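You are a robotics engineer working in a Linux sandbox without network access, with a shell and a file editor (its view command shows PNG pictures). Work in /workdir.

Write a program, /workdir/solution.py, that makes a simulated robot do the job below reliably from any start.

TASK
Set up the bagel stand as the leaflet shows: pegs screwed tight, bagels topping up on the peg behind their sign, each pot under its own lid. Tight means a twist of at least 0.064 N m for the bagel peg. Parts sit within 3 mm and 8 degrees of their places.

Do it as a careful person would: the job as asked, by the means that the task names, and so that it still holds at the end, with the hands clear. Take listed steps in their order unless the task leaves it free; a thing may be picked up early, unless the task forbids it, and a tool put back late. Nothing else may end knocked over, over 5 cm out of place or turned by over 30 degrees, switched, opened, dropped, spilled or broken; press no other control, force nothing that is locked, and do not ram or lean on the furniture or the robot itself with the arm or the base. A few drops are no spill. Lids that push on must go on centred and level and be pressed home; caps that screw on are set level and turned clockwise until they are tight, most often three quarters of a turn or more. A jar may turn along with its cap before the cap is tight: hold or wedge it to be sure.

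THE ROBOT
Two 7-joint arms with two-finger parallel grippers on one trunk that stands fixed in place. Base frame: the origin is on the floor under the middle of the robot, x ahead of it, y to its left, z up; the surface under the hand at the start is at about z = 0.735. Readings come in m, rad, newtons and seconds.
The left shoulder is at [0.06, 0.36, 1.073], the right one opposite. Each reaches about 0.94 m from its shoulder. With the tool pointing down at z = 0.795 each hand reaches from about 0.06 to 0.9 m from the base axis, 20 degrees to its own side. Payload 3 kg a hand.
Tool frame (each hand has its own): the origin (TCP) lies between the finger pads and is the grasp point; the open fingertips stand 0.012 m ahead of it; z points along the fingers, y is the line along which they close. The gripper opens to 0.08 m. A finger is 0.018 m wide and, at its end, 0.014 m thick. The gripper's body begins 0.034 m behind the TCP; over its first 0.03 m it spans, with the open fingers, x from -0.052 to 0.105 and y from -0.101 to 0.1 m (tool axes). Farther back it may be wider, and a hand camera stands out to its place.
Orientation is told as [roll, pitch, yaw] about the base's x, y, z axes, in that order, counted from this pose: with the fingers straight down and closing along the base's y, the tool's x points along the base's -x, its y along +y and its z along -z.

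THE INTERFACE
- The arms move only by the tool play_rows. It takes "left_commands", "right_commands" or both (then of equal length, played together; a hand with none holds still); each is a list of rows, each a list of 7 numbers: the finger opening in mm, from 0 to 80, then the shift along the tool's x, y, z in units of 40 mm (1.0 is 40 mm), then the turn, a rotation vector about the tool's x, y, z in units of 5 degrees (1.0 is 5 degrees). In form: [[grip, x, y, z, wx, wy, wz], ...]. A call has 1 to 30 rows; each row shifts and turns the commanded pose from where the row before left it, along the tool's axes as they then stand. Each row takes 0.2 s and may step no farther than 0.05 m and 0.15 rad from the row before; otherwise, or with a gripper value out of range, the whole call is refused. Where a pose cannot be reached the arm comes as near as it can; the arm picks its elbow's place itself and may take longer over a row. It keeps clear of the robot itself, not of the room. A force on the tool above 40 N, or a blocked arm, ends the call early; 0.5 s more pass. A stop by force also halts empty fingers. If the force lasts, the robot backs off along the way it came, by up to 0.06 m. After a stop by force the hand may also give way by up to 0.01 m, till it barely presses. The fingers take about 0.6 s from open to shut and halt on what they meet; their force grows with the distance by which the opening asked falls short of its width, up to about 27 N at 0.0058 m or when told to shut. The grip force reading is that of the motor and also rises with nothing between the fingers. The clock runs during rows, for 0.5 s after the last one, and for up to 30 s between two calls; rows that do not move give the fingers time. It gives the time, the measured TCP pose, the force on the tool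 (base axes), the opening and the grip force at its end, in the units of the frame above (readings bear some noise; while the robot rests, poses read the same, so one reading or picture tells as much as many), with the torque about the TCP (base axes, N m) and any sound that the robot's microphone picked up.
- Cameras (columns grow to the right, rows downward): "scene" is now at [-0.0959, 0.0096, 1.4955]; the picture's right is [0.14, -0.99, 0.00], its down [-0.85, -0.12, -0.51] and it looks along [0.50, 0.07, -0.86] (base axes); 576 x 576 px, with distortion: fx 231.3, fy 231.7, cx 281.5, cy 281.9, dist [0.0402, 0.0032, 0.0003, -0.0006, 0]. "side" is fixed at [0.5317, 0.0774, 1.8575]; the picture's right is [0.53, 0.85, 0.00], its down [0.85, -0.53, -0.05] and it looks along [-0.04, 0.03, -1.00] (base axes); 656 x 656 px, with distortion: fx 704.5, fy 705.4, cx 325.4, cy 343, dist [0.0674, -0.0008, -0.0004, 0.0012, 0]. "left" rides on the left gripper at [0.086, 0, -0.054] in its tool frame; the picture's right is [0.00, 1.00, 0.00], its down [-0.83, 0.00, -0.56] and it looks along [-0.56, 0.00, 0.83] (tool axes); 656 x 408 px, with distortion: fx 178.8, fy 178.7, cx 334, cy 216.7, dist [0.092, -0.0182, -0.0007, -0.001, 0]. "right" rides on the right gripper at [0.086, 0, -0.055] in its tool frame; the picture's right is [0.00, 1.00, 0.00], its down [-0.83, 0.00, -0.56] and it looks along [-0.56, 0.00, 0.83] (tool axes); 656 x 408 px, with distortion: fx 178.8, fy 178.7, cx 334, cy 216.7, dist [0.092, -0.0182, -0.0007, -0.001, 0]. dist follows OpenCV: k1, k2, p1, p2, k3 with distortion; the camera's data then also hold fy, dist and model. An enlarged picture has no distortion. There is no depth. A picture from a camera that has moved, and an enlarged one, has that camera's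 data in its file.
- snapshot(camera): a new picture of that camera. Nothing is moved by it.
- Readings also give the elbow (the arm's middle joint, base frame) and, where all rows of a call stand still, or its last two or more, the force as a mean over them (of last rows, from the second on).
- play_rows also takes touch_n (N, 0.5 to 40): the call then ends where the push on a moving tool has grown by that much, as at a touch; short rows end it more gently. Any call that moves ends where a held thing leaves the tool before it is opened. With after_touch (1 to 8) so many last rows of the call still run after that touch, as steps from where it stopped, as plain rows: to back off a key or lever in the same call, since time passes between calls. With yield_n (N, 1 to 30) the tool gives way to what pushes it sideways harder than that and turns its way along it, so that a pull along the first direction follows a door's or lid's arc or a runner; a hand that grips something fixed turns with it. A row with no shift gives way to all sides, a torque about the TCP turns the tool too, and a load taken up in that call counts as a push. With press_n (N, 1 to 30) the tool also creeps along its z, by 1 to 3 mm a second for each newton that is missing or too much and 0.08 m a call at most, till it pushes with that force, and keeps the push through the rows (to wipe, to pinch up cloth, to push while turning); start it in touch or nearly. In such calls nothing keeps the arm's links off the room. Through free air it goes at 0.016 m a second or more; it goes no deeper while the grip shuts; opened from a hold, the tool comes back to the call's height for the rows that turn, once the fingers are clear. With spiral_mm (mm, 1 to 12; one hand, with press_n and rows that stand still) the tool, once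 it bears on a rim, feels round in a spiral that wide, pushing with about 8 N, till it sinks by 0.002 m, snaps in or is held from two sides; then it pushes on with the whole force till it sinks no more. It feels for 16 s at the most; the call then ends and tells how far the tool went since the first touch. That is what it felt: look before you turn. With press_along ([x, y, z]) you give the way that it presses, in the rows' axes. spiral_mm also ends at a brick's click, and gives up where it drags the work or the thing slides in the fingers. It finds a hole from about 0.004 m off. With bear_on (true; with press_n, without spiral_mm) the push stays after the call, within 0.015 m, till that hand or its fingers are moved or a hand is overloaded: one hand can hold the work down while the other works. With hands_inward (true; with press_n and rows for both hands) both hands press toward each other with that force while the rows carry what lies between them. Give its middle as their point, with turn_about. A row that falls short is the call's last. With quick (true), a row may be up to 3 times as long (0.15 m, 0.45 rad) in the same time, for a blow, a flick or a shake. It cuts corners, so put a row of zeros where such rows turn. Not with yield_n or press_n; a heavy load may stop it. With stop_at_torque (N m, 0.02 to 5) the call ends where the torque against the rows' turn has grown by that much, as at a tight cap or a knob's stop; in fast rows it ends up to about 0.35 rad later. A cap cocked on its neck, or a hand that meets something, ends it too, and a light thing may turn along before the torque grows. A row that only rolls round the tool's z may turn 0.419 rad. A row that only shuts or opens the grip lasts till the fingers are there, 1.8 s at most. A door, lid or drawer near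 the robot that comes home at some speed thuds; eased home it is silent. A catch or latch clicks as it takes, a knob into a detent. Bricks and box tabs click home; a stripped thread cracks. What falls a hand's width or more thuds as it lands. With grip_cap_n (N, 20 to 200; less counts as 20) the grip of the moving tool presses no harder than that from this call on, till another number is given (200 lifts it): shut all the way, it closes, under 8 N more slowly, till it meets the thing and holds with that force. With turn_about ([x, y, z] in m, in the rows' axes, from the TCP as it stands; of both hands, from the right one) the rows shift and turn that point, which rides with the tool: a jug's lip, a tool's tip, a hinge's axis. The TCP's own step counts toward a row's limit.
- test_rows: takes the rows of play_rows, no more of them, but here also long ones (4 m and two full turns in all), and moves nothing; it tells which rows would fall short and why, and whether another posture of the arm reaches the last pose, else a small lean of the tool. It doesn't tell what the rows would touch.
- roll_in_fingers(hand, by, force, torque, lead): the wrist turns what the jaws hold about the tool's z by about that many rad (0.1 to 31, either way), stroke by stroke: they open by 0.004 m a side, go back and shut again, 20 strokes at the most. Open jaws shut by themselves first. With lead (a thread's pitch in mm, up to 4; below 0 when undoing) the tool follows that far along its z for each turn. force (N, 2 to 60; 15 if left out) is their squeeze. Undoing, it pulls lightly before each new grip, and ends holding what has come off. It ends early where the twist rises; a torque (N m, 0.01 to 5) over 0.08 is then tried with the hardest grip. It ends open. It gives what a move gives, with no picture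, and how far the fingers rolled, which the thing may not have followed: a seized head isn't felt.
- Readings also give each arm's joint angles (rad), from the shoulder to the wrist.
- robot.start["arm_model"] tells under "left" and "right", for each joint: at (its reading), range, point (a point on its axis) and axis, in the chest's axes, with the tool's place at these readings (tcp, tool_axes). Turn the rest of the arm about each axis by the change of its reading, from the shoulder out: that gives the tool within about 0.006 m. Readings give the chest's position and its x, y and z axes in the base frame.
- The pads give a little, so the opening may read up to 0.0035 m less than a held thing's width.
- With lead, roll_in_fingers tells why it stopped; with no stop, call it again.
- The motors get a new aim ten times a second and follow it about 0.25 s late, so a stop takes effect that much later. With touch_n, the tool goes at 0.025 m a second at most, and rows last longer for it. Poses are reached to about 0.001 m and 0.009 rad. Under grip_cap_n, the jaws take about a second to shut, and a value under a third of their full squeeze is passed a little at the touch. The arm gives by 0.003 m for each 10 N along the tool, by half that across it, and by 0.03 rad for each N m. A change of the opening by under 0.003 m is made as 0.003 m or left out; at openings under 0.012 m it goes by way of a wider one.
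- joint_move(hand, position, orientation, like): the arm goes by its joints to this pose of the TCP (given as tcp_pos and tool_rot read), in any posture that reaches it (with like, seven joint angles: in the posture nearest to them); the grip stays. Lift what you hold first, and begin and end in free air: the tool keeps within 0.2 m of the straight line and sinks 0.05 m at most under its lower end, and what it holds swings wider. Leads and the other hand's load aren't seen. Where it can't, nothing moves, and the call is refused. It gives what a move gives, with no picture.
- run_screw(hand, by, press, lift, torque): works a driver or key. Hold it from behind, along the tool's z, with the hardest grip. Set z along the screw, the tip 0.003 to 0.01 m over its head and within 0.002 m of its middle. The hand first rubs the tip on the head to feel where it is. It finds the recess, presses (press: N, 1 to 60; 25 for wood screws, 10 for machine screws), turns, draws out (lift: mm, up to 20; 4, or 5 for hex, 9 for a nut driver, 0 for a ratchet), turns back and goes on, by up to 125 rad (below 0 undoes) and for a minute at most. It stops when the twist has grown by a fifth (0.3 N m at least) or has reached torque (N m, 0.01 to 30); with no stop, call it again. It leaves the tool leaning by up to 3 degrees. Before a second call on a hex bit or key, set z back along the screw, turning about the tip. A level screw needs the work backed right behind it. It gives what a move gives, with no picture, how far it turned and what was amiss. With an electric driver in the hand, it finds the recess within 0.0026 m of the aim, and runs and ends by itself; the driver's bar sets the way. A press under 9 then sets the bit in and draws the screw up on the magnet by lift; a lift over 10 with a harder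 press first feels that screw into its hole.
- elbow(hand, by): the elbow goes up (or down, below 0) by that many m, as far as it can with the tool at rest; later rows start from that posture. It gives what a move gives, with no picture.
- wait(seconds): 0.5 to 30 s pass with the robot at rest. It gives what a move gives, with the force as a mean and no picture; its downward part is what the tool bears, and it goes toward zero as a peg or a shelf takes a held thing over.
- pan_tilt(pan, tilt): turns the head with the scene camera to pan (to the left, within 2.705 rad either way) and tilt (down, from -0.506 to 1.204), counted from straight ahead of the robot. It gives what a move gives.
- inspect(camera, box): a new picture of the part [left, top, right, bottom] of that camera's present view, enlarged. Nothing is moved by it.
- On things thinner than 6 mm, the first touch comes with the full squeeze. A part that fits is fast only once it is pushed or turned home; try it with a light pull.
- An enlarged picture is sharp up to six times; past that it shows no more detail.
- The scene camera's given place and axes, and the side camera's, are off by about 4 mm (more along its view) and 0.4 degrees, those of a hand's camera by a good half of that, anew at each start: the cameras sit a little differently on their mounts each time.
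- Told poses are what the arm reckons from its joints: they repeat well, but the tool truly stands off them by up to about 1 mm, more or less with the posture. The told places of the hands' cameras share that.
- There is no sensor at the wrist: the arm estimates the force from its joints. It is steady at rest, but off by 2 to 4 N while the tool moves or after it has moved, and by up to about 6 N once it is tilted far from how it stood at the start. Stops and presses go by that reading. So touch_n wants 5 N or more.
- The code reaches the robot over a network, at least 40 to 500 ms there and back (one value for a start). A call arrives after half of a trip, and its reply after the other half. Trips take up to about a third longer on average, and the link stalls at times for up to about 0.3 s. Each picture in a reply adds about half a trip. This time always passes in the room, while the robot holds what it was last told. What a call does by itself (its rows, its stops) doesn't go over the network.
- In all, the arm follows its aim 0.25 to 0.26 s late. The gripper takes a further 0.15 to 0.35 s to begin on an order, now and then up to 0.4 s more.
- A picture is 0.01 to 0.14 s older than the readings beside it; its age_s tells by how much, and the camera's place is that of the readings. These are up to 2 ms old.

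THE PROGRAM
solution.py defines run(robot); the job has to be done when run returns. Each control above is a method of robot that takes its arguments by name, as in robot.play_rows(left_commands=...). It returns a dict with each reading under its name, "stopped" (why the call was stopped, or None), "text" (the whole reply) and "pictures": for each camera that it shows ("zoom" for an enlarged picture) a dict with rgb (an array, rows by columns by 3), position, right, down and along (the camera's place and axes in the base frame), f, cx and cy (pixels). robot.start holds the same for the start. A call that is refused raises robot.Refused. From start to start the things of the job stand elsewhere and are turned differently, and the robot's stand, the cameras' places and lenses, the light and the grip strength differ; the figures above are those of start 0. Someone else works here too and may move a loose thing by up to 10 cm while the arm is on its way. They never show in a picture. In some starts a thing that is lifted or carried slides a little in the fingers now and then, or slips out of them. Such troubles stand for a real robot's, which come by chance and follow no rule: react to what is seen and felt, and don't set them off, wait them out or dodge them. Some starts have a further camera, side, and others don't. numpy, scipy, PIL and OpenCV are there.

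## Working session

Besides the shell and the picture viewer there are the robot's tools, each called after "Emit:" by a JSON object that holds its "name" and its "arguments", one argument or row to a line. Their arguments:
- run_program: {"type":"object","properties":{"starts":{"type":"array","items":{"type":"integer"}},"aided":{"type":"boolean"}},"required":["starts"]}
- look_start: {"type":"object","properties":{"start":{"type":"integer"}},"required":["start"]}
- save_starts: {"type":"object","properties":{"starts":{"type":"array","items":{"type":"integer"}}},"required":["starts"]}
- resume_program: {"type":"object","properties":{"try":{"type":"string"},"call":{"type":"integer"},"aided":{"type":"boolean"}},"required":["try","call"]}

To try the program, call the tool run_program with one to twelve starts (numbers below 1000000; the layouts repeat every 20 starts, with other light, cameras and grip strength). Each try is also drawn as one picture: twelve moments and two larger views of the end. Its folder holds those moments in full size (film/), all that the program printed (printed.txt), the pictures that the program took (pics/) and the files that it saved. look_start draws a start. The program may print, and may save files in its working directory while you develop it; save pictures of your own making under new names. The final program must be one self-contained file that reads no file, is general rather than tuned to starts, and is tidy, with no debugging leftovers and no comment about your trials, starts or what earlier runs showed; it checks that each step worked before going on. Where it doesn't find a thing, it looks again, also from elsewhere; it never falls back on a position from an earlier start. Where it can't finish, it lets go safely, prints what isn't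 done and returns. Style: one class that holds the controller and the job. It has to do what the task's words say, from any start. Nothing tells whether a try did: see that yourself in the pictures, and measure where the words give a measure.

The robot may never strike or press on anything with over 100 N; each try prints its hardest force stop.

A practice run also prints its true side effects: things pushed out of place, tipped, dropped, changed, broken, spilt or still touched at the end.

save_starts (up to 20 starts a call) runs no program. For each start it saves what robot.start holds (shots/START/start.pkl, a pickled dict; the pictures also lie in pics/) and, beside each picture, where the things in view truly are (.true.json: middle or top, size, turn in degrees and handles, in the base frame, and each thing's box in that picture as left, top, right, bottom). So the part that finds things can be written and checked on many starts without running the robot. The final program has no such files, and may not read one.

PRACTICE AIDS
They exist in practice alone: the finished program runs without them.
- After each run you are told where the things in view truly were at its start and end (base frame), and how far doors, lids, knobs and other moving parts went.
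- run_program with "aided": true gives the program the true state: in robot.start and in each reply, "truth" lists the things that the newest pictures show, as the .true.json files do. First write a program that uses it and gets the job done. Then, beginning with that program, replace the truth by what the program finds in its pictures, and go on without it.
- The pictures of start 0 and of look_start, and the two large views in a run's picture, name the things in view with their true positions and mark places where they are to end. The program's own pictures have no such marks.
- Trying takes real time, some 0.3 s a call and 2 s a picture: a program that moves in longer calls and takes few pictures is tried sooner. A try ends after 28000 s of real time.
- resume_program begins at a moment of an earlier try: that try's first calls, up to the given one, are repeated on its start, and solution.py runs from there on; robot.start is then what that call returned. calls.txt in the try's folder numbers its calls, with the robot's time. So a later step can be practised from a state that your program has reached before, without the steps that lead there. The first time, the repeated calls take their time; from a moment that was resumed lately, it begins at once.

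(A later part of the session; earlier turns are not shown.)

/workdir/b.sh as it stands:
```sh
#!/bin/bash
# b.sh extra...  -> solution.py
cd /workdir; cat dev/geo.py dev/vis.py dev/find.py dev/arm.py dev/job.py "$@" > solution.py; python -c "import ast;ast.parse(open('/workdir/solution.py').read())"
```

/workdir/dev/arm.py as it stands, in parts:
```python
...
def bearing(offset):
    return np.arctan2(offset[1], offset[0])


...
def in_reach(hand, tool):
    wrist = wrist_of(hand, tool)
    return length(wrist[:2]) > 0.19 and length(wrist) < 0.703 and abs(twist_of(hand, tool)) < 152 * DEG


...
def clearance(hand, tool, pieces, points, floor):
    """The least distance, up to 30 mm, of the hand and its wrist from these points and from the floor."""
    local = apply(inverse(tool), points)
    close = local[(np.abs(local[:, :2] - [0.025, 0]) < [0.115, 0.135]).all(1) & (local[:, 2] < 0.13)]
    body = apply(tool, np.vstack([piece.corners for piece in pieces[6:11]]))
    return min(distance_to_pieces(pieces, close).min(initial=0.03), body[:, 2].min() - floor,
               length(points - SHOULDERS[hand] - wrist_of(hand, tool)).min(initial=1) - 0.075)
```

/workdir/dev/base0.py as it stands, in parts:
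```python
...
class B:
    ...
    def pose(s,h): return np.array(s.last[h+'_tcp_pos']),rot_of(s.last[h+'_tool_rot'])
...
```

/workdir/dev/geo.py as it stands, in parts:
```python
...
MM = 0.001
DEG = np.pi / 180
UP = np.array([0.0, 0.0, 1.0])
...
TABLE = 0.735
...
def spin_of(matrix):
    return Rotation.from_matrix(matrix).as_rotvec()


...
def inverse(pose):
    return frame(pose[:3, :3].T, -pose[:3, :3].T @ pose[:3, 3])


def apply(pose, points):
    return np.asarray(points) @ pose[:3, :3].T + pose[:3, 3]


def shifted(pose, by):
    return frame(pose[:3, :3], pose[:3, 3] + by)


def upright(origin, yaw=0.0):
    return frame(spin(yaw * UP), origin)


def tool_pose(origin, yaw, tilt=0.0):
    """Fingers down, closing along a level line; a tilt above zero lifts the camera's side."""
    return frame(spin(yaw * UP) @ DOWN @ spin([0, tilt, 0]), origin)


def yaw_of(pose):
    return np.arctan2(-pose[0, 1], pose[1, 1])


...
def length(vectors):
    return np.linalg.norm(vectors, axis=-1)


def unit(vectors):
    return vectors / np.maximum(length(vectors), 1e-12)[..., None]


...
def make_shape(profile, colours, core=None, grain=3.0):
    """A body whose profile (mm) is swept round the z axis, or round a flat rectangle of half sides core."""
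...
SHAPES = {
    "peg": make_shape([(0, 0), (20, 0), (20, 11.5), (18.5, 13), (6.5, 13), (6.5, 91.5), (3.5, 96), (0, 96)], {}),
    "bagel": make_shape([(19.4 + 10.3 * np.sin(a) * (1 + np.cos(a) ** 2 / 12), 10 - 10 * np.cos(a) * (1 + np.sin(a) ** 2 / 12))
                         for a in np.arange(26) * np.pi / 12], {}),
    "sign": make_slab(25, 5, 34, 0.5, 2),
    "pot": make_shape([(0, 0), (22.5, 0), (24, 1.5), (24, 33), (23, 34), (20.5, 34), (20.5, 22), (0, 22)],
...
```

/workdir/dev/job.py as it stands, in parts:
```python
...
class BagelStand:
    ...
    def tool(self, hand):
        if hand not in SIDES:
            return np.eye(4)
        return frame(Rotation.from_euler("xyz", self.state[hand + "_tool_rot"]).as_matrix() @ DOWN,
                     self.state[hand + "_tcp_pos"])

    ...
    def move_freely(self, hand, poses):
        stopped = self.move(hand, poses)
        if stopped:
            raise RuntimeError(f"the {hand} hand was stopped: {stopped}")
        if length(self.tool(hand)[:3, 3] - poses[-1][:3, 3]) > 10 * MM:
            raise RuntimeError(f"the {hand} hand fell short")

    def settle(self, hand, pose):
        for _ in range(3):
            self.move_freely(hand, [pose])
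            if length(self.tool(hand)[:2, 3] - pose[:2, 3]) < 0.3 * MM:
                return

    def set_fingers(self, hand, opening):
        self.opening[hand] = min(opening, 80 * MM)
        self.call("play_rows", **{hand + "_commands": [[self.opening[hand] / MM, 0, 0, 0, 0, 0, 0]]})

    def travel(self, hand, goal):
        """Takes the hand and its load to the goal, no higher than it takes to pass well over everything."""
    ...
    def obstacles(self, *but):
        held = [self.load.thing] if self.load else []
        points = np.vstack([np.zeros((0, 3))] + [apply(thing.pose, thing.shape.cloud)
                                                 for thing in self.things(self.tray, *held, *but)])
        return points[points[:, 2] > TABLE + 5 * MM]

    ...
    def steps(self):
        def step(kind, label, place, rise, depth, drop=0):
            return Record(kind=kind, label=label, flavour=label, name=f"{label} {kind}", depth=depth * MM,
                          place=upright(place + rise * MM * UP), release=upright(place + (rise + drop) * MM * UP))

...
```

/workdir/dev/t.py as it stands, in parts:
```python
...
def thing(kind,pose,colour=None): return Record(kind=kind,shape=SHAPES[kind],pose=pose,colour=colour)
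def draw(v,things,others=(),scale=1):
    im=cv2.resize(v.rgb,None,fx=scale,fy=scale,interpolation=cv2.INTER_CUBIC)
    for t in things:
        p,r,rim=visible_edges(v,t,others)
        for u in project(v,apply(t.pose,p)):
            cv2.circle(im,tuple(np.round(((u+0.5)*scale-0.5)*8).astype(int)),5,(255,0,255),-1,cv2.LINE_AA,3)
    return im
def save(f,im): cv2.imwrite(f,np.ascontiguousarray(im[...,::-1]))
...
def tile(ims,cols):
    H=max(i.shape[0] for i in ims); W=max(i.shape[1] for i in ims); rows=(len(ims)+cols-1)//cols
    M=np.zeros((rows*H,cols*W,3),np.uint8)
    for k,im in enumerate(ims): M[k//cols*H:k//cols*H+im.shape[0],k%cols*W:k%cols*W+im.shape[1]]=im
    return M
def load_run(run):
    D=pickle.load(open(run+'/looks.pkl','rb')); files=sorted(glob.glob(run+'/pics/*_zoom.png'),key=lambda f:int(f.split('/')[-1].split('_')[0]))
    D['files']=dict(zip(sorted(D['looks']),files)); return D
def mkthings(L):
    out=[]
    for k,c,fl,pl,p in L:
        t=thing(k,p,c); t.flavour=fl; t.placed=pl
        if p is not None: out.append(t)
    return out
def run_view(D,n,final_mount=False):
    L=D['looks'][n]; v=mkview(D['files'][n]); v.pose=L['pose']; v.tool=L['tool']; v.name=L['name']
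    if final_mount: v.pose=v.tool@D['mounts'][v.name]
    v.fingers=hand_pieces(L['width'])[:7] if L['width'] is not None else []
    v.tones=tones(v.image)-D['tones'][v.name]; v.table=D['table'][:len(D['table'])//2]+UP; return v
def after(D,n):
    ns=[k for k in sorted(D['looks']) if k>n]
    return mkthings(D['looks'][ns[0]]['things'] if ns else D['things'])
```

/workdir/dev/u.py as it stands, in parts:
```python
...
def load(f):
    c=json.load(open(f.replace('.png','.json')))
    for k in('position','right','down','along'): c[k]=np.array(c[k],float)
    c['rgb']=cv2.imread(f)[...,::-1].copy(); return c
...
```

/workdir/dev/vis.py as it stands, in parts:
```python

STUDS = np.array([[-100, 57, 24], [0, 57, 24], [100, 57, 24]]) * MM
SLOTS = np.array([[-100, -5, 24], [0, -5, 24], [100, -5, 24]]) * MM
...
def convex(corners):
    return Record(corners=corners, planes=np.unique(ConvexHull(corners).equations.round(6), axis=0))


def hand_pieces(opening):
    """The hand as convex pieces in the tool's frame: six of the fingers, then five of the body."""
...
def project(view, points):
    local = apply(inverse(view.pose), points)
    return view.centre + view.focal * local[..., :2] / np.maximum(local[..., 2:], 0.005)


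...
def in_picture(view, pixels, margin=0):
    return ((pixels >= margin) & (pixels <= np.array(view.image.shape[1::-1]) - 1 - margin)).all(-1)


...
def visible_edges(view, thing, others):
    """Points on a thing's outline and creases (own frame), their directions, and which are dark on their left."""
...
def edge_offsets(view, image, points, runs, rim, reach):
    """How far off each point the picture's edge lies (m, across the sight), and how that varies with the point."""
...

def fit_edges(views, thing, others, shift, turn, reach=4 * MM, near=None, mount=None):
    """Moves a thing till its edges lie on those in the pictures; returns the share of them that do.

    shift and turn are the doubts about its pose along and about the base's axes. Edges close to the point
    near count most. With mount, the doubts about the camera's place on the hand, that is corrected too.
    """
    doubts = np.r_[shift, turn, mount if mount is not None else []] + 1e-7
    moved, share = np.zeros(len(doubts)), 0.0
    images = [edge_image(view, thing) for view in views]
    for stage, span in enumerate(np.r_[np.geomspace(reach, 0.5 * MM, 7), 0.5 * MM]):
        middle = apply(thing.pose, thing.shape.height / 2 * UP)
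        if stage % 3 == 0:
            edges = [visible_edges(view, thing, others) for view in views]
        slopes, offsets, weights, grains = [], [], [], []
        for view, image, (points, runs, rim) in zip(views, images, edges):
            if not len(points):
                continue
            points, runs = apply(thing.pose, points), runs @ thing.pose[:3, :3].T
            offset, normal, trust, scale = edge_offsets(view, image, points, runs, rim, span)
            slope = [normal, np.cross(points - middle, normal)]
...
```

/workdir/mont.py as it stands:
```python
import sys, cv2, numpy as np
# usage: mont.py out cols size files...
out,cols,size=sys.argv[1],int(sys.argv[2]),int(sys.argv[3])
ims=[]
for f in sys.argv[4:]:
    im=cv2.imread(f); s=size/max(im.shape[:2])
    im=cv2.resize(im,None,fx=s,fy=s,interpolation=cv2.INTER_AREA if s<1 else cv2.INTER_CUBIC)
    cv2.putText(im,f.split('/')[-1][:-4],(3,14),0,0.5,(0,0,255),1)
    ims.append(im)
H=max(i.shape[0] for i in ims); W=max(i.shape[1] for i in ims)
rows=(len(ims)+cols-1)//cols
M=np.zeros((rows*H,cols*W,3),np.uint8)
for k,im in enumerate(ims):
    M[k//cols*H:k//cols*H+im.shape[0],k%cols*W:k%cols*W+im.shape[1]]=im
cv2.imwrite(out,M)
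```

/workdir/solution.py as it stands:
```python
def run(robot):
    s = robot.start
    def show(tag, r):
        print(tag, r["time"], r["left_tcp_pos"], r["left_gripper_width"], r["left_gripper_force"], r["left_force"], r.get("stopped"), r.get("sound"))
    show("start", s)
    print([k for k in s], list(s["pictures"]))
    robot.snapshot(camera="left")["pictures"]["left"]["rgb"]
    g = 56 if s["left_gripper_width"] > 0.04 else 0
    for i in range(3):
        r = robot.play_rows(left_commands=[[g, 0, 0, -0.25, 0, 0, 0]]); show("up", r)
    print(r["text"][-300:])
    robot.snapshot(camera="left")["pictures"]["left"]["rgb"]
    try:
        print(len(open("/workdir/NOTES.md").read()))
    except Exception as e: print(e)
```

View /workdir/v/a.png

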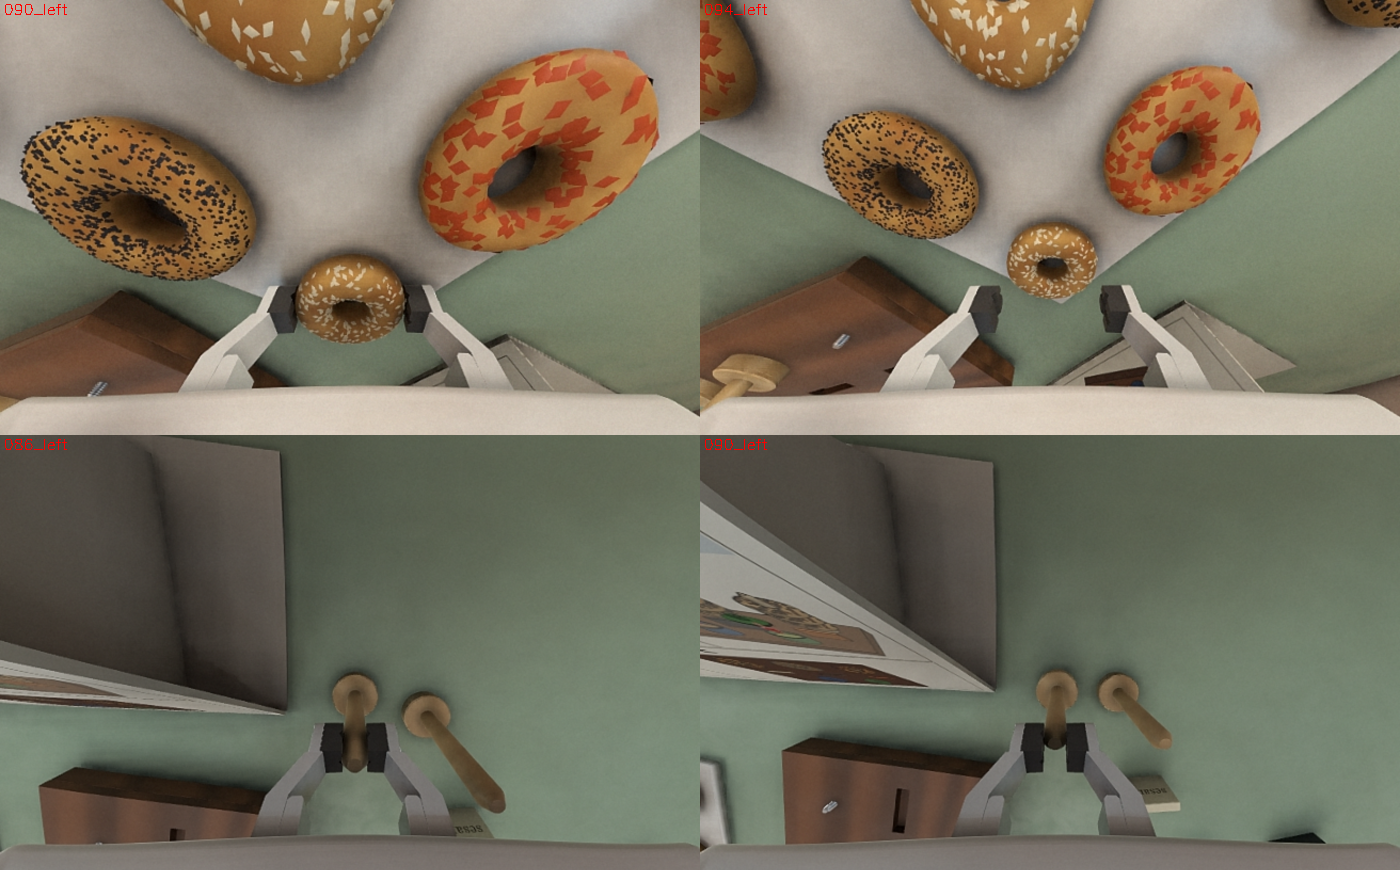

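```bash
cd /workdir; cat > dev/t9.py <<'EOF'
exec(open('/workdir/dev/t.py').read())
for run in ('runs/008_start107','runs/008_start103'):
    D=load_run(run)
    for n in sorted(D['looks']):
        if D['looks'][n]['name']=='scene': continue
        T=after(D,n); v=run_view(D,n)
        b=[t for t in T if t.kind=='board'][0]
        for p in [t for t in T if t.kind=='peg' and t.placed]:
            if not in_picture(v,project(v,apply(p.pose,[[0,0,0],[0,0,0.03]]))).all(): continue
            b2=thing('board',b.pose.copy(),'board'); oth=[t for t in T if t is not b]
            s=fit_edges([v],b2,oth,[2*MM,2*MM,0.05*MM],[0,0,0.6*DEG],3*MM,p.pose[:3,3])
            p2=thing('peg',upright(np.r_[p.pose[:2,3],TABLE+0.024]),'beech')
            s2=fit_edges([v],p2,[t for t in T if t is not p],[2*MM,2*MM,1*MM],[0,0,0],4*MM)
            print(run[-3:],n,'%.2f %.2f'%(s,s2),apply(inverse(b2.pose),p2.pose[:3,3])/MM, 'eye',apply(inverse(b2.pose),v.pose[:3,3])/MM)
EOF
python dev/t9.py
```

```text
107 35 0.75 0.50 [-98.771  51.994  25.464] eye [-123.821  139.826  177.947]
107 44 0.89 0.90 [-100.083   54.867   22.961] eye [-162.658  118.254  228.851]
107 55 0.85 0.48 [ 3.912 53.287 25.257] eye [-61.757 116.858 177.941]
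107 62 0.99 0.98 [ 0.01  54.926 22.913] eye [-44.164 129.867 229.107]
107 62 0.98 0.95 [-99.951  54.952  24.37 ] eye [-44.104 129.848 229.103]
103 52 0.79 0.52 [-95.501  53.587  24.993] eye [-160.749  119.362  176.019]
103 61 1.00 0.94 [-99.961  55.048  22.86 ] eye [-49.859 128.467 224.291]
```

```bash
cd /workdir; sed -i 's/\[\[-100, 57, 24\], \[0, 57, 24\], \[100, 57, 24\]\]/[[-100, 55, 24], [0, 55, 24], [100, 55, 24]]/' dev/vis.py; cat > dev/t10.py <<'EOF'
exec(open('/workdir/dev/t.py').read())
ims=[]
for run,n in (('runs/008_start107',31),('runs/008_start107',55),('runs/008_start103',52),('runs/008_start107',62)):
    D=load_run(run); T=after(D,n); v=run_view(D,n)
    T0=mkthings(D['looks'][n]['things'])
    pegs=[t for t in T0 if t.kind=='peg']; p=min(pegs,key=lambda t:length(t.pose[:2,3]-v.tool[:2,3]))
    oth=[t for t in T0 if t is not p]
    for r in (6,2,1): s=fit_edges([v],p,oth,[2*MM]*3,[2*DEG]*3,r*MM)
    L=inverse(v.tool)@p.pose
    print(n,s,L[:3,3]/MM,L[:3,2]/DEG, v.focal, v.image.shape)
    im=draw(v,[p],oth,3); c=(project(v,apply(p.pose,[0,0,0.04]))*3).astype(int)
    im=np.pad(im,((350,350),(250,250),(0,0)))
    ims.append(im[c[1]:c[1]+700,c[0]:c[0]+500])
save('v/a.png',tile(ims,4))
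EOF
python dev/t10.py
```

```text
31 0.9912280701754386 [-0.216  0.457 81.904] [  1.788  -0.22  -57.267] 433.5 (412, 656, 3)
55 0.9754098360655737 [-0.459  0.123 82.314] [  2.26   -0.059 -57.251] 413.1 (412, 656, 3)
52 0.9596774193548387 [ 0.509  0.108 84.391] [  1.282  -0.233 -57.281] 410.9 (412, 656, 3)
62 0.9753086419753086 [ -5.589   0.236 144.229] [  3.684  -0.063 -57.177] 501.5 (412, 656, 3)
```

View /workdir/v/a.png

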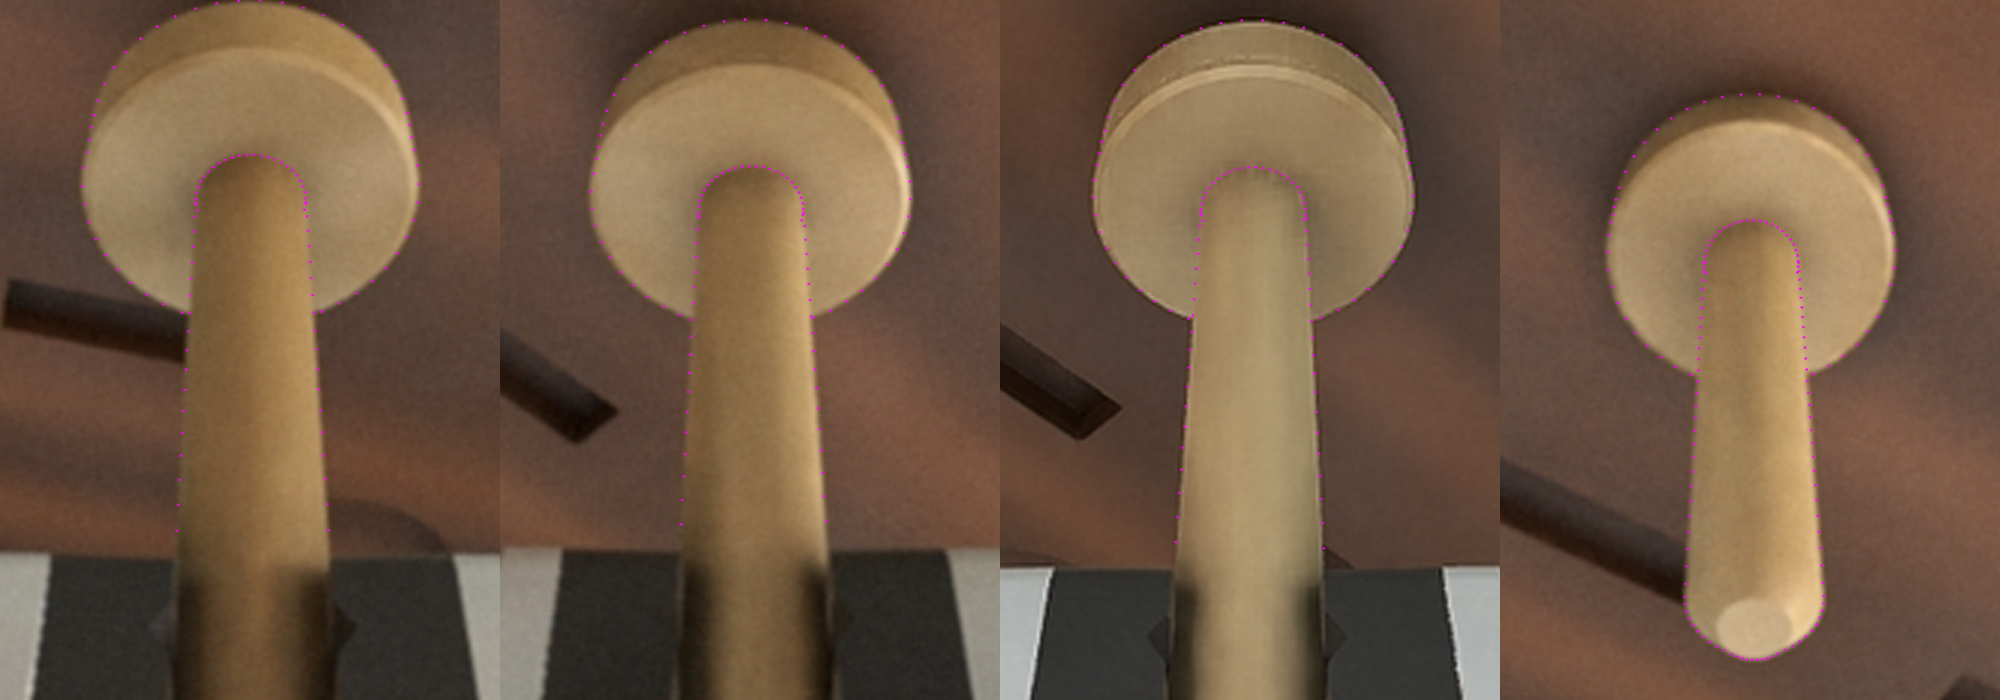

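```bash
cd /workdir; cat > dev/t10.py <<'EOF'
exec(open('/workdir/dev/t.py').read())
for run,ns in (('runs/008_start107',(26,31,44,48,53,62)),('runs/008_start103',(28,44,49,61,65))):
  for n in ns:
    D=load_run(run); T=after(D,n); v=run_view(D,n)
    T0=mkthings(D['looks'][n]['things'])
    pegs=[t for t in T0 if t.kind=='peg']; p=min(pegs,key=lambda t:length(t.pose[:2,3]-v.tool[:2,3]))
    oth=[t for t in T0 if t is not p]
    p.pose=upright(p.pose[:3,3])
    for r in (6,2,1): s=fit_edges([v],p,oth,[2*MM]*3,[0]*3,r*MM)
    pts,runs,rim=visible_edges(v,p,oth); P=apply(p.pose,pts)
    off,nor,tr,sc=edge_offsets(v,v.image,P,runs@p.pose[:3,:3].T,rim,0.6*MM)
    out=np.sign((nor[:,:2]*pts[:,:2]).sum(1))*off/MM
    r=length(pts[:,:2])/MM; z=pts[:,2]/MM; ok=tr>0.5
    print(n,'z %.1f'%((p.pose[2,3]-TABLE)/MM),' '.join('%.2f'%np.median(out[ok&m]) if (ok&m).any() else ' -  ' for m in [(r>19)&(z<1),(r>19)&(z>1),(r<7)&(z<14)]+[(r<7)&(z>a)&(z<a+15) for a in (15,30,45,60,75)]+[z>91]))
EOF
python dev/t10.py
```

```text
26 z -3.4 -0.02 0.30 0.03 -0.02 0.06 0.05 0.07 0.08 -0.05
31 z 56.3 -0.08 0.03 0.16 -0.03 0.05 0.01 -0.04  -    -  
44 z 22.6 -0.04 0.39 -0.05 -0.44 0.00 0.19 0.17 0.20 -0.04
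48 z -3.3 -0.01 0.35 -0.05 -0.07 0.02 0.05 0.06 0.06 -0.05
53 z 55.2 -0.10 0.04 0.27 -0.04 0.11 0.15 0.08  -    -  
62 z 22.5 -0.03 0.37 0.01 0.07 0.05 0.19 0.17 0.21 -0.06
28 z -3.5 -0.10 0.11 0.17 0.03 0.02 0.06 0.06 0.08 -0.03
44 z -3.0 -0.05 0.27 0.07 0.12 0.13 0.06 0.06 0.06 -0.03
49 z 55.0 -0.05 -0.03 0.05 0.04 0.02 0.02 0.01  -    -  
61 z 22.5 -0.06 0.35 -0.00 -0.66 0.07 0.13 0.13 0.15 -0.05
65 z -4.2 0.02 0.31 -0.06 -0.38 -0.24 -0.09 -0.01 0.02 -0.03
```

```bash
cd /workdir; cat > dev/t10.py <<'EOF'
exec(open('/workdir/dev/t.py').read())
from scipy.optimize import minimize
cases=[]
for run,ns in (('runs/008_start107',(24,26,44,46,48,62)),('runs/008_start103',(24,28,44,61,65))):
  D=load_run(run)
  for n in ns:
    T=after(D,n); v=run_view(D,n)
    T0=mkthings(D['looks'][n]['things']) if n in(44,61,62) and (run[-1],n)!=('3',44) else T
    pegs=[t for t in T0 if t.kind=='peg']; p=min(pegs,key=lambda t:length(t.pose[:2,3]-v.tool[:2,3]))
    oth=[t for t in T0 if t is not p]
    p.pose=upright(np.r_[p.pose[:2,3],TABLE+0.024*p.placed]); cases.append((n,v,p,oth))
def show(prof):
  sh=make_shape(prof,{}); rows=[]
  for n,v,p,oth in cases:
    p.shape=sh
    for r in (4,1): s=fit_edges([v],p,oth,[2*MM]*2+[0],[0]*3,r*MM)
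    pts,runs,rim=visible_edges(v,p,oth); P=apply(p.pose,pts)
    off,nor,tr,sc=edge_offsets(v,v.image,P,runs@p.pose[:3,:3].T,rim,1*MM)
    rad=unit(pts*[1,1,0]); out=np.sign((nor*(rad+np.where(pts[:,2:]>0.005,0.5,-0.5)*UP)).sum(1))*off/MM
    eye=unit((v.pose[:3,3]-p.pose[:3,3])*[1,1,0]); c=rad@eye
    r=length(pts[:,:2])/MM; z=pts[:,2]/MM; ok=tr>0.5
    print(n,'%.2f'%s,' '.join('%5.2f'%np.median(out[ok&m]) if (ok&m).any() else '  -  ' for m in [(r>17)&(z<1)&(c>.7),(r>17)&(abs(c)<.4),(r>17)&(c<-.6),(r<7)&(z<14)&(c>.5)]+[(r<7)&(z>a)&(z<a+30) for a in (20,55)]+[(z>88)&(c<-.5)]))
show(eval(sys.argv[1]))
EOF
python dev/t10.py "[(0, 0), (20, 0), (20, 11.5), (18.5, 13), (6.5, 13), (6.5, 91.5), (3.5, 96), (0, 96)]"
```

```text
24 0.79 -0.23 -0.05 -0.21  0.14  0.01  0.05 -1.28
26 0.82 -0.16 -0.09 -0.19  0.67 -0.12 -0.06   -  
44 0.81 -0.14  0.13  0.28 -0.02 -0.01  0.13 -0.55
46 0.78  0.27 -0.23  0.71 -0.46 -0.06 -0.03 -0.14
48 0.92 -0.03 -0.07   -     -     -     -     -  
62 0.86 -0.16  0.15  0.25  0.04  0.06  0.14 -0.58
24 0.77 -0.12 -0.12 -0.33 -0.22 -0.05  0.02 -1.13Traceback (most recent call last):
  File "/workdir/dev/t10.py", line 23, in <module>
    show(eval(sys.argv[1]))
    ~~~~^^^^^^^^^^^^^^^^^^^
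  File "/workdir/dev/t10.py", line 18, in show
    off,nor,tr,sc=edge_offsets(v,v.image,P,runs@p.pose[:3,:3].T,rim,1*MM)
                  ~~~~~~~~~~~~^^^^^^^^^^^^^^^^^^^^^^^^^^^^^^^^^^^^^^^^^^^
  File "<string>", line 125, in edge_offsets
    return umr_maximum(a, axis, None, out, keepdims, initial, where)
ValueError: zero-size array to reduction operation maximum which has no identity
```

```bash
cd /workdir; sed -i 's/T0=mkthings(D\[.looks.\]\[n\]\[.things.\]) if n in.*/T0=mkthings(D["looks"][n]["things"]) if n not in (24,46) else T/' dev/t10.py; for p in "[(0, 0), (20, 0), (20, 11.5), (18.5, 13), (6.5, 13), (6.5, 90), (3.5, 94), (0, 94)]" "[(0, 0), (20, 0), (20, 11), (18.5, 12.5), (6.5, 12.5), (6.5, 89), (3.5, 93), (0, 93)]"; do python dev/t10.py "$p"; echo; done
```

```text
24 0.92 -0.54 -0.10 -0.02  0.03 -0.01  0.03 -0.23
26 0.94 -0.39 -0.14 -0.02  0.08 -0.05 -0.03 -0.07
44 0.87  0.08  0.19  0.08  0.23 -0.02  0.14  0.35
46 0.94 -0.23 -0.05 -0.03  0.43  0.02  0.05 -0.06
48 0.94 -0.28 -0.13 -0.15  0.09 -0.09 -0.03 -0.04
62 0.97  0.09  0.14  0.02  0.32  0.05  0.16  0.25
24 0.85 -0.41 -0.21 -0.18 -0.47 -0.13  0.03 -0.25
28 0.84 -0.57 -0.19 -0.16  0.10 -0.09 -0.06  0.02
44 0.96 -0.22 -0.06 -0.03  0.27  0.00 -0.03  0.01
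61 0.92  0.03  0.14  0.07  0.27  0.11  0.10  0.32
65 0.84 -0.17 -0.06 -0.00  0.06 -0.37 -0.12 -0.64

24 0.96 -0.15 -0.03 -0.08  0.13  0.00  0.06  0.01
26 0.90  0.01 -0.07 -0.09  0.25 -0.03 -0.00  0.37
44 0.78  0.07  0.20  0.31  0.03 -0.00  0.15  0.93
46 0.92  0.10  0.01 -0.13  0.26  0.03  0.08  0.10
48 0.91 -0.01 -0.09 -0.10  0.13 -0.05 -0.01  0.49
62 0.84  0.09  0.20  0.24  0.11  0.08  0.17  0.82
24 0.88 -0.05 -0.14 -0.23 -0.30 -0.08  0.04 -0.04
28 0.89 -0.06 -0.26 -0.28  0.31 -0.03 -0.04  0.40
44 0.88 -0.02 -0.00  0.02  0.24  0.01 -0.02  0.56
61 0.79  0.02  0.15  0.32  0.07  0.08  0.10  0.90
65 0.88 -0.05 -0.04  0.08  0.03 -0.36 -0.10 -0.39
```

```bash
cd /workdir; cat dev/fake.py | head -40; cat > dev/t11.py <<'EOF'
exec(open('/workdir/dev/t.py').read())
out=[]
for run in sorted(glob.glob('runs/007_start1*'))+sorted(glob.glob('runs/008*')):
    D=load_run(run)
    for h in ('left','right'):
        ns=[n for n in sorted(D['looks']) if D['looks'][n]['name']==h][:3]
        vs=[run_view(D,n) for n in ns]; T=mkthings(D['looks'][ns[0]]['things']); b=[t for t in T if t.kind=='board'][0]
        m0=inverse(vs[0].tool)@vs[0].pose
        for reach in (8*MM,2*MM): s=fit_edges(vs,b,[t for t in T if t is not b and t.kind!='tray'],[8*MM,8*MM,0.3*MM],[0,0,2*DEG],reach,mount=[3*MM]*3+[0.4*DEG,0.4*DEG,0])
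        m=inverse(vs[0].tool)@vs[0].pose
        out.append(np.r_[(m[:3,3]-m0[:3,3])/MM,spin_of(m[:3,:3]@m0[:3,:3].T)/DEG,s])
out=np.array(out); print(out.mean(0),out.std(0),len(out))
EOF
python dev/t11.py
```

```text
# offline robot: replays scene pictures of an earlier run by cropping; moves kinematically
exec(open('/workdir/solution.py').read())
import pickle, json, time
class Fake:
    def __init__(s,n):
        s.start=pickle.load(open(f'/workdir/shots/{n%20}/start.pkl','rb')); s.st={k:v for k,v in s.start.items() if k!='pictures'}; s.n=n; import glob; s.files=sorted(glob.glob(f'/workdir/runs/007_start{n}/pics/*_zoom.png'))
    def play_rows(s,**k):
        for h in SIDES:
            rows=k.get(h+'_commands')
            if not rows: continue
            assert len(rows)<=30
            R=Rotation.from_euler('xyz',s.st[h+'_tool_rot']).as_matrix()@DOWN; p=np.array(s.st[h+'_tcp_pos'])
            for r in rows:
                assert length(r[1:4])*0.04<=0.05 and length(r[4:])*5*DEG<=0.15
                p=p+R@r[1:4]*0.04; R=R@spin(np.array(r[4:])*5*DEG)
            s.st={**s.st,h+'_tcp_pos':p,h+'_tool_rot':Rotation.from_matrix(R@DOWN).as_euler('xyz'),'time':s.st['time']+0.2*len(rows)+0.5}
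        return s.st
    def inspect(s,camera,box):
        f=s.files.pop(0)[:-4]
        c=json.load(open(f+'.json')); c['rgb']=cv2.imread(f+'.png')[...,::-1]
        return {'pictures':{'zoom':c}}
    def test_rows(s,**k): return {'text':'every row is in reach'}
[ 0.001 -0.001  0.386 -0.034  0.057  0.     0.966] [2.593 1.563 2.351 0.222 0.189 0.001 0.021] 28
```

```bash
cd /workdir; cp dev/job.py dev/job_v1.py; python - <<'EOF'
import re
p='dev/geo.py'; s=open(p).read()
s=s.replace('[(0, 0), (20, 0), (20, 11.5), (18.5, 13), (6.5, 13), (6.5, 91.5), (3.5, 96), (0, 96)]','[(0, 0), (20, 0), (20, 11), (18.5, 12.5), (6.5, 12.5), (6.5, 89.5), (3.5, 93.5), (0, 93.5)]')
open(p,'w').write(s)
p='dev/vis.py'; s=open(p).read()
s=s.replace('def fit_edges(views, thing, others, shift, turn, reach=4 * MM, near=None, mount=None):','def fit_edges(views, thing, others, shift, turn, reach=4 * MM, near=None, mount=None, pivot=None):')
s=s.replace('''    near count most. With mount, the doubts about the camera's place on the hand, that is corrected too.
    """
''','''    near count most. With mount, the doubts about the camera's place on the hand, that is corrected too.
    The thing turns about its middle, or about the pivot.
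    """
    pivot = thing.shape.height / 2 * UP if pivot is None else apply(inverse(thing.pose), pivot)
''')
s=s.replace("        middle = apply(thing.pose, thing.shape.height / 2 * UP)\n        if stage % 3","        middle = apply(thing.pose, pivot)\n        if stage % 3")
open(p,'w').write(s)
EOF
cat > dev/dbg.py <<'EOF'


import pickle as _pk, time as _tm, traceback as _tb
np.set_printoptions(precision=2, suppress=True)
class _P(_pk.Pickler):
    def persistent_id(self, o):
        for k, s in SHAPES.items():
            if o is s: return k
class _U(_pk.Unpickler):
    def persistent_load(self, k): return SHAPES[k]
def _fmt(x):
    if isinstance(x, np.ndarray): return "[" + " ".join("%.4g" % round(float(v), 4 if np.abs(x).max() < 1.2 else 1) for v in x.ravel()) + "]"
    return "%.3g" % x if isinstance(x, float) else x
class Debug(BagelStand):
    n = 0
    def __init__(self, robot, resume=None):
        if resume:
            self.__dict__ = _U(open("/workdir/runs/" + resume, "rb")).load()
            self.robot, self.state = robot, robot.start
        else:
            super().__init__(robot)
        self.f = open("log.txt", "w"); self.looks = {}
    def log(self, *a):
        print(self.n, "t=%.0f" % self.state.get("time", 0), *[_fmt(x) for x in a], file=self.f, flush=True)
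    note = log
    def call(self, control, **k):
        self.n += 1
        r = super().call(control, **k)
        if r.get("stopped") or r.get("sound"): self.log(control, "STOPPED", str(r.get("stopped"))[:90], r.get("sound") or "")
        self.reply = r
        return r
    def look(self, name, point, radius):
        v = super().look(name, point, radius)
        self.looks[self.n] = dict(name=name, pose=v.pose, tool=v.tool, width=self.state.get(name + "_gripper_width"), table=self.cameras[name].table,
            things=[(t.kind, t.colour, t.flavour, t.placed, None if t.pose is None else t.pose.copy()) for t in (self.leaflet, self.board, self.tray, *self.parts)], truth=self.reply.get("truth"))
        if len(self.looks) % 10 == 0: self.dump()
        return v
    def keep(self):
        _P(open("state_%d.pkl" % self.n, "wb")).dump({k: v for k, v in self.__dict__.items() if k not in ("robot", "state", "f", "looks", "reply")})
    def do_step(self, step):
        self.log("STEP", self.steps.index(step) if False else [s is step for s in self.steps].index(True), step.name); self.keep()
        return super().do_step(step)
    def report(self, text):
        self.log("REPORT", text)
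        if "not done" in text: print(text[:200])
    def dump(self):
        _pk.dump(dict(looks=self.looks, table=None if self.table is None else self.table.corners, bare=self.bare, mounts={k: c.mount for k, c in self.cameras.items()}, tones={k: c.table for k, c in self.cameras.items()},
            things=[(t.kind, t.colour, t.flavour, t.placed, t.pose) for t in (self.leaflet, self.board, self.tray, *self.parts)], truth=self.robot.start.get("truth")), open("looks.pkl", "wb"))
EOF
cat > dev/x3.py <<'EOF'
def run(robot):
    D = _pk.load(open("/workdir/runs/008_start107/looks.pkl", "rb"))
    robot.start["pictures"] = {c: robot.snapshot(camera=c)["pictures"][c] for c in ("scene", "left", "right")}
    j = Debug(robot)
    for k, c in j.cameras.items(): c.mount, c.table = D["mounts"][k], D["tones"][k]
    for t, (k, c, fl, pl, p) in zip((j.leaflet, j.board, j.tray, *j.parts), D["looks"][66]["things"]): t.flavour, t.placed, t.pose = fl, pl, p
    j.table = convex(D["table"]); j.outline = D["table"][:len(D["table"]) // 2] + UP
    h = "right"; j.opening[h] = 0.03
    t0 = j.tool(h); yaw = yaw_of(t0)
    stud = apply(j.board.pose, STUDS[1])
    j.log("tool", t0[:3, 3], "stud", stud, j.state["right_tool_rot"])
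    # low view: camera behind the peg row, looking at the foot
    back = j.board.pose[:3, 1]
    yv = bearing(-back)
    for yv in (bearing(-back), bearing(back)):
        ahead = np.array([np.cos(yv), np.sin(yv), 0])
        g = tool_pose(stud - 0.06 * ahead + 0.03 * UP, yv, -24 * DEG)
        c = clearance(h, g, hand_pieces(0.03), j.obstacles(), TABLE)
        j.log("low", in_reach(h, g), c)
        if in_reach(h, g) and c > 0.004:
            j.travel(h, g); j.look(h, stud, 0.04); j.look(h, stud, 0.15)
            j.move_freely(h, [shifted(j.tool(h), 0.12 * UP)]); break
    j.travel(h, tool_pose(stud + 0.13 * UP, yaw)); j.settle(h, tool_pose(stud + 0.083 * UP, yaw))
    j.set_fingers(h, 0)
    for sgn, cnt in ((1, 8), (-1, 12), (1, 25)):
        for i in range(cnt):
            r = j.call("play_rows", right_commands=[[0, 0, 0, 0, 0, 0, sgn * 0.6]] + [[0] * 7] * 2)
            j.log(sgn, i, r["right_torque"], r["right_tool_rot"][2], r["right_mean force"])
    j.look(h, stud, 0.15)
    j.dump()
EOF
./b.sh dev/dbg.py dev/x3.py
```

```text
(no output)
```

Emit:
{"name": "resume_program", "arguments": {
  "try": "008_start107",
  "call": 62
}}

```text
start 107: the program ran to its end; ended at 368 s after 56 calls; force stops 0; side effects: bs post2 is still touched; picture: runs/011_start107/film.png
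truly, at the start (base frame, m): bagel board middle [0.505, 0.17, 0.751], turned 69.0 degrees; sesame bagel middle [0.46, 0.517, 0.752], turned -84.0 degrees; sesame bagel middle [0.363, 0.595, 0.752], turned -14.0 degrees; sesame bagel middle [0.557, 0.44, 0.752], turned 56.0 degrees; sesame sign middle [0.513, -0.146, 0.752], turned 65.0 degrees; poppy bagel middle [0.538, 0.615, 0.752], turned -59.0 degrees; poppy bagel middle [0.373, 0.507, 0.752], turned 11.0 degrees; poppy bagel middle [0.47, 0.43, 0.752], turned 81.0 degrees; poppy sign middle [0.601, -0.108, 0.752], turned 31.0 degrees; onion bagel middle [0.383, 0.42, 0.752], turned -34.0 degrees; onion bagel middle [0.45, 0.605, 0.752], turned 36.0 degrees; onion bagel middle [0.548, 0.527, 0.752], turned 106.0 degrees; onion sign middle [0.595, -0.061, 0.752], turned 160.0 degrees; blue spread pot middle [0.449, -0.204, 0.752], turned -85.0 degrees; blue pot lid middle [0.379, -0.067, 0.748], turned -63.0 degrees; green spread pot middle [0.46, -0.052, 0.752], turned -88.0 degrees
truly, at the end (base frame, m): bagel board middle [0.507, 0.17, 0.751], turned 69.0 degrees; sesame bagel middle [0.46, 0.517, 0.752], turned -84.0 degrees; sesame bagel middle [0.363, 0.595, 0.752], turned -14.0 degrees; sesame bagel middle [0.557, 0.44, 0.752], turned 56.0 degrees; sesame sign middle [0.513, -0.146, 0.752], turned 65.0 degrees; poppy bagel middle [0.538, 0.615, 0.752], turned -59.0 degrees; poppy bagel middle [0.373, 0.507, 0.752], turned 11.0 degrees; poppy bagel middle [0.47, 0.43, 0.752], turned 81.0 degrees; poppy sign middle [0.601, -0.108, 0.752], turned 31.0 degrees; onion bagel middle [0.383, 0.42, 0.752], turned -34.0 degrees; onion bagel middle [0.45, 0.605, 0.752], turned 36.0 degrees; onion bagel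 middle [0.548, 0.527, 0.752], turned 106.0 degrees; onion sign middle [0.595, -0.061, 0.752], turned 160.0 degrees; blue spread pot middle [0.449, -0.204, 0.752], turned -85.0 degrees; blue pot lid middle [0.379, -0.067, 0.748], turned -63.0 degrees; green spread pot middle [0.46, -0.052, 0.752], turned -88.0 degrees
```

```bash
cd /workdir; cut -c1-110 runs/011_start107/log.txt; python mont.py v/a.png 2 800 runs/011_start107/pics/*zoom.png
```

```text
0 t=293 tool [0.4562 0.1892 0.9048] stud [0.456 0.1894 0.759] [-0.002, 0.046, 0.158]
0 t=293 low True 0.0167
8 t=305 1 0 [0.15, -0.07, 0.18] 0.103 [0.81, -0.87, 0.12]
9 t=307 1 1 [0.22, -0.06, 0.15] 0.056 [-0.05, -0.81, 0.66]
10 t=308 1 2 [0.16, -0.05, 0.18] -0.002 [0.82, -0.4, 0.69]
11 t=310 1 3 [0.09, -0.05, 0.13] -0.05 [-0.02, -0.31, 1.11]
12 t=311 1 4 [0.14, -0.06, 0.2] -0.105 [1.02, 0.09, 0.47]
13 t=312 1 5 [0.15, -0.05, 0.22] -0.157 [0.75, -1.15, 0.72]
14 t=314 1 6 [0.21, -0.01, 0.12] -0.208 [1.88, -0.91, 0.25]
15 t=315 1 7 [0.12, -0.02, 0.16] -0.262 [0.7, -0.42, 0.28]
16 t=317 -1 0 [0.09, -0.02, -0.05] -0.215 [1.1, 0.01, 0.21]
17 t=318 -1 1 [0.16, -0.08, -0.06] -0.162 [0.49, -0.12, 0.05]
18 t=319 -1 2 [0.21, -0.03, -0.06] -0.112 [0.32, -0.95, -0.39]
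19 t=321 -1 3 [0.16, 0.01, -0.02] -0.059 [0.33, -0.57, -0.2]
20 t=322 -1 4 [0.18, 0.0, -0.03] -0.007 [0.4, -0.68, -0.2]
21 t=324 -1 5 [0.1, -0.03, -0.04] 0.047 [-0.04, -0.8, -0.3]
22 t=325 -1 6 [0.2, -0.07, 0.01] 0.099 [0.72, -1.09, -0.62]
23 t=326 -1 7 [0.14, 0.0, 0.11] 0.155 [0.63, -0.38, -0.42]
24 t=328 -1 8 [0.06, 0.05, 0.05] 0.208 [0.44, 0.0, 0.18]
25 t=329 -1 9 [0.0, -0.06, 0.1] 0.256 [0.51, -0.29, -0.11]
26 t=331 -1 10 [-0.01, -0.08, 0.13] 0.311 [-0.12, 0.0, 0.24]
27 t=332 -1 11 [0.04, -0.09, 0.13] 0.36 [-0.36, -0.06, -0.01]
28 t=333 1 0 [0.08, -0.01, 0.1] 0.309 [0.2, -0.25, -0.44]
29 t=335 1 1 [0.14, -0.03, 0.06] 0.256 [-0.15, -0.7, -0.7]
30 t=336 1 2 [0.14, -0.1, 0.03] 0.21 [-0.63, -0.94, -0.24]
31 t=338 1 3 [0.17, -0.19, 0.01] 0.155 [-0.25, -0.63, 0.56]
32 t=339 1 4 [0.21, -0.18, 0.04] 0.101 [-0.45, -0.67, 0.42]
33 t=340 1 5 [0.09, -0.15, 0.12] 0.054 [-0.56, 0.14, 0.55]
34 t=342 1 6 [0.18, -0.09, 0.15] 0 [0.09, -0.35, 0.63]
35 t=343 1 7 [0.15, -0.07, 0.21] -0.052 [0.51, -0.22, -0.19]
36 t=345 1 8 [0.08, -0.02, 0.11] -0.104 [-0.14, 0.25, 0.4]
37 t=346 1 9 [-0.01, 0.02, 0.07] -0.159 [0.63, 0.5, 0.67]
38 t=348 1 10 [0.01, 0.09, 0.11] -0.21 [0.81, 0.23, 0.23]
39 t=349 1 11 [0.07, 0.0, 0.17] -0.255 [0.3, 0.17, 0.01]
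40 t=350 1 12 [0.0, -0.1, 0.13] -0.311 [0.11, 0.24, 0.08]
41 t=352 1 13 [0.03, 0.01, 0.13] -0.365 [0.49, -0.35, 0.05]
42 t=353 1 14 [0.09, -0.04, 0.01] -0.42 [0.15, -0.06, 0.49]
43 t=354 1 15 [0.1, -0.05, 0.16] -0.471 [0.01, -0.05, 0.04]
44 t=356 1 16 [0.09, -0.04, 0.19] -0.524 [0.36, -0.28, 0.11]
45 t=357 1 17 [0.11, 0.01, 0.2] -0.571 [1.14, -0.71, -0.64]
46 t=359 1 18 [0.15, 0.03, 0.23] -0.627 [-0.42, -0.27, -0.61]
47 t=360 1 19 [0.18, 0.01, 0.26] -0.678 [0.46, -1.0, -0.42]
48 t=362 1 20 [0.16, 0.1, 0.22] -0.733 [1.3, -1.05, -0.85]
49 t=363 1 21 [0.07, 0.19, 0.15] -0.787 [0.75, -0.42, -0.73]
50 t=364 1 22 [0.23, 0.04, 0.03] -0.84 [0.83, -0.93, -0.89]
51 t=366 1 23 [0.2, 0.05, 0.05] -0.89 [0.79, -0.52, -0.53]
52 t=367 1 24 [0.27, 0.09, 0.14] -0.939 [0.96, -1.03, -0.1]
```

View /workdir/v/a.png

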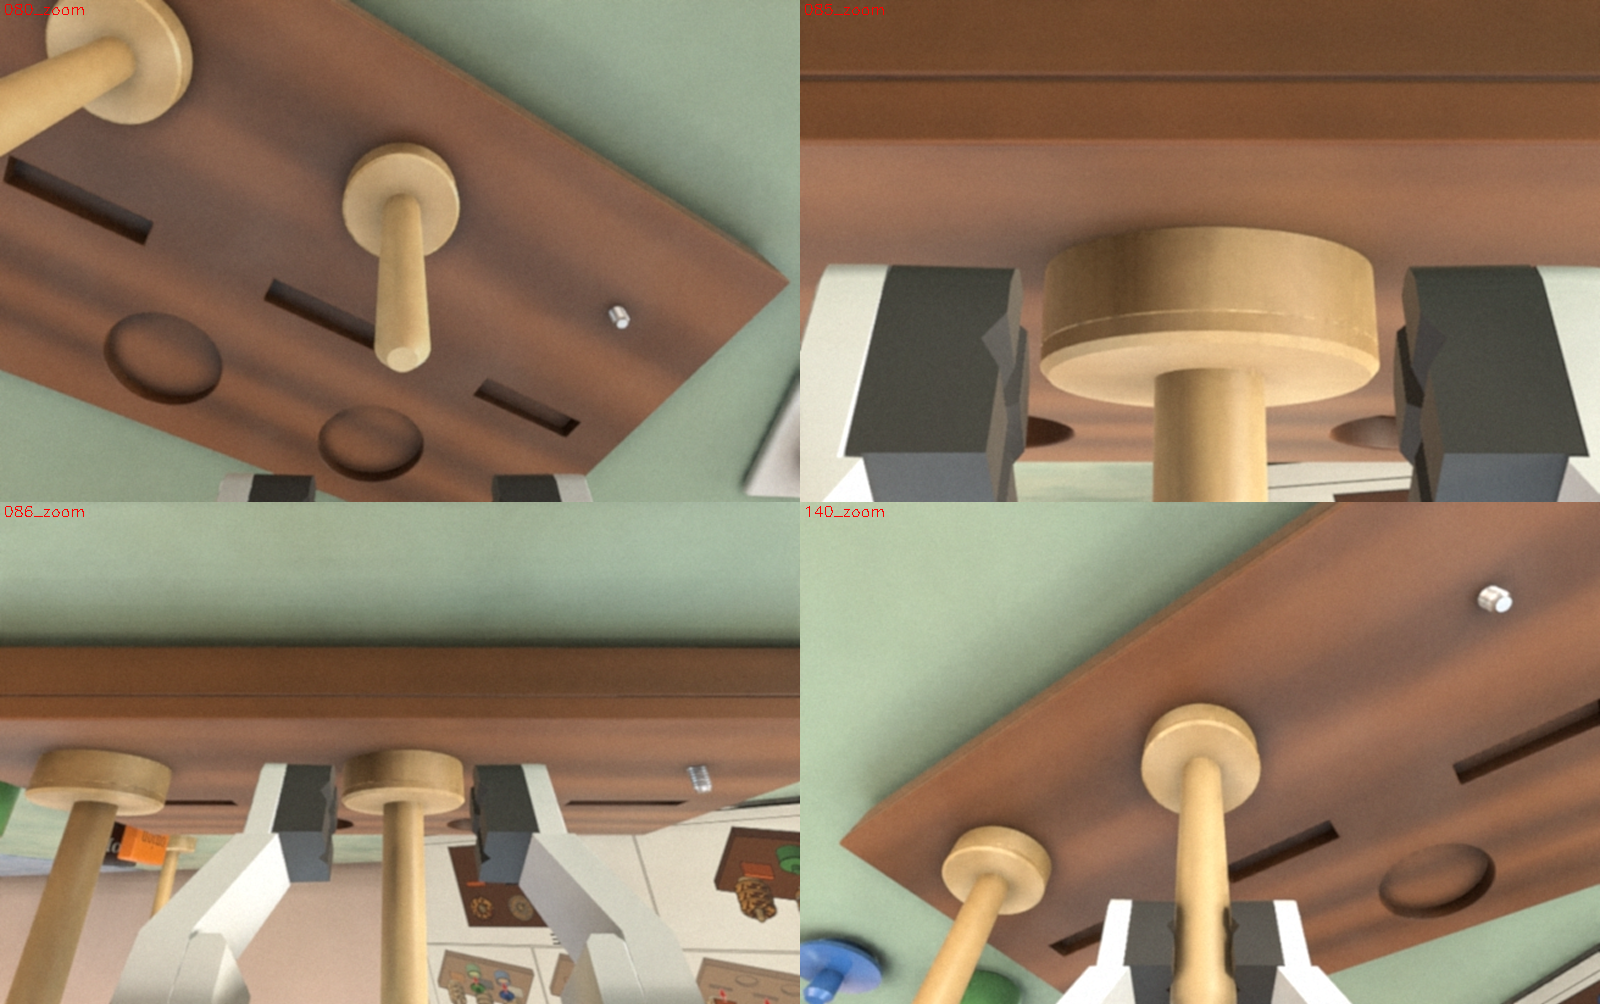

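```bash
cd /workdir; python - <<'EOF'
s=open('dev/x3.py').read()
s=s[:s.index("    # low view")]+'''
    def shot():
        j.opening[h] = 0.05
        j.move_freely(h, [shifted(j.tool(h), 0.03 * UP)]); j.travel(h, tool_pose(stud + 0.115 * UP, yaw)); j.settle(h, tool_pose(stud + 0.115 * UP, yaw)); j.look(h, stud + 0.01 * UP, 0.04)
    shot()
    for tq in (0.12, 0.12, 0.18, 0.3, 0.8):
        j.opening[h] = 0.03
        j.settle(h, tool_pose(stud + 0.083 * UP, yaw))
        r = j.call("roll_in_fingers", hand=h, by=6, torque=tq, lead=1.0)
        j.log(tq, [l for l in r["text"].split("\\n") if not l.startswith(("left", "right", "chest", "head", "time"))], {k: v for k, v in r.items() if not k.startswith(("left", "right", "chest", "head", "text", "pictures"))})
        shot()
    j.dump()
'''
open('dev/x3.py','w').write(s)
EOF
./b.sh dev/dbg.py dev/x3.py
```

```text
(no output)
```

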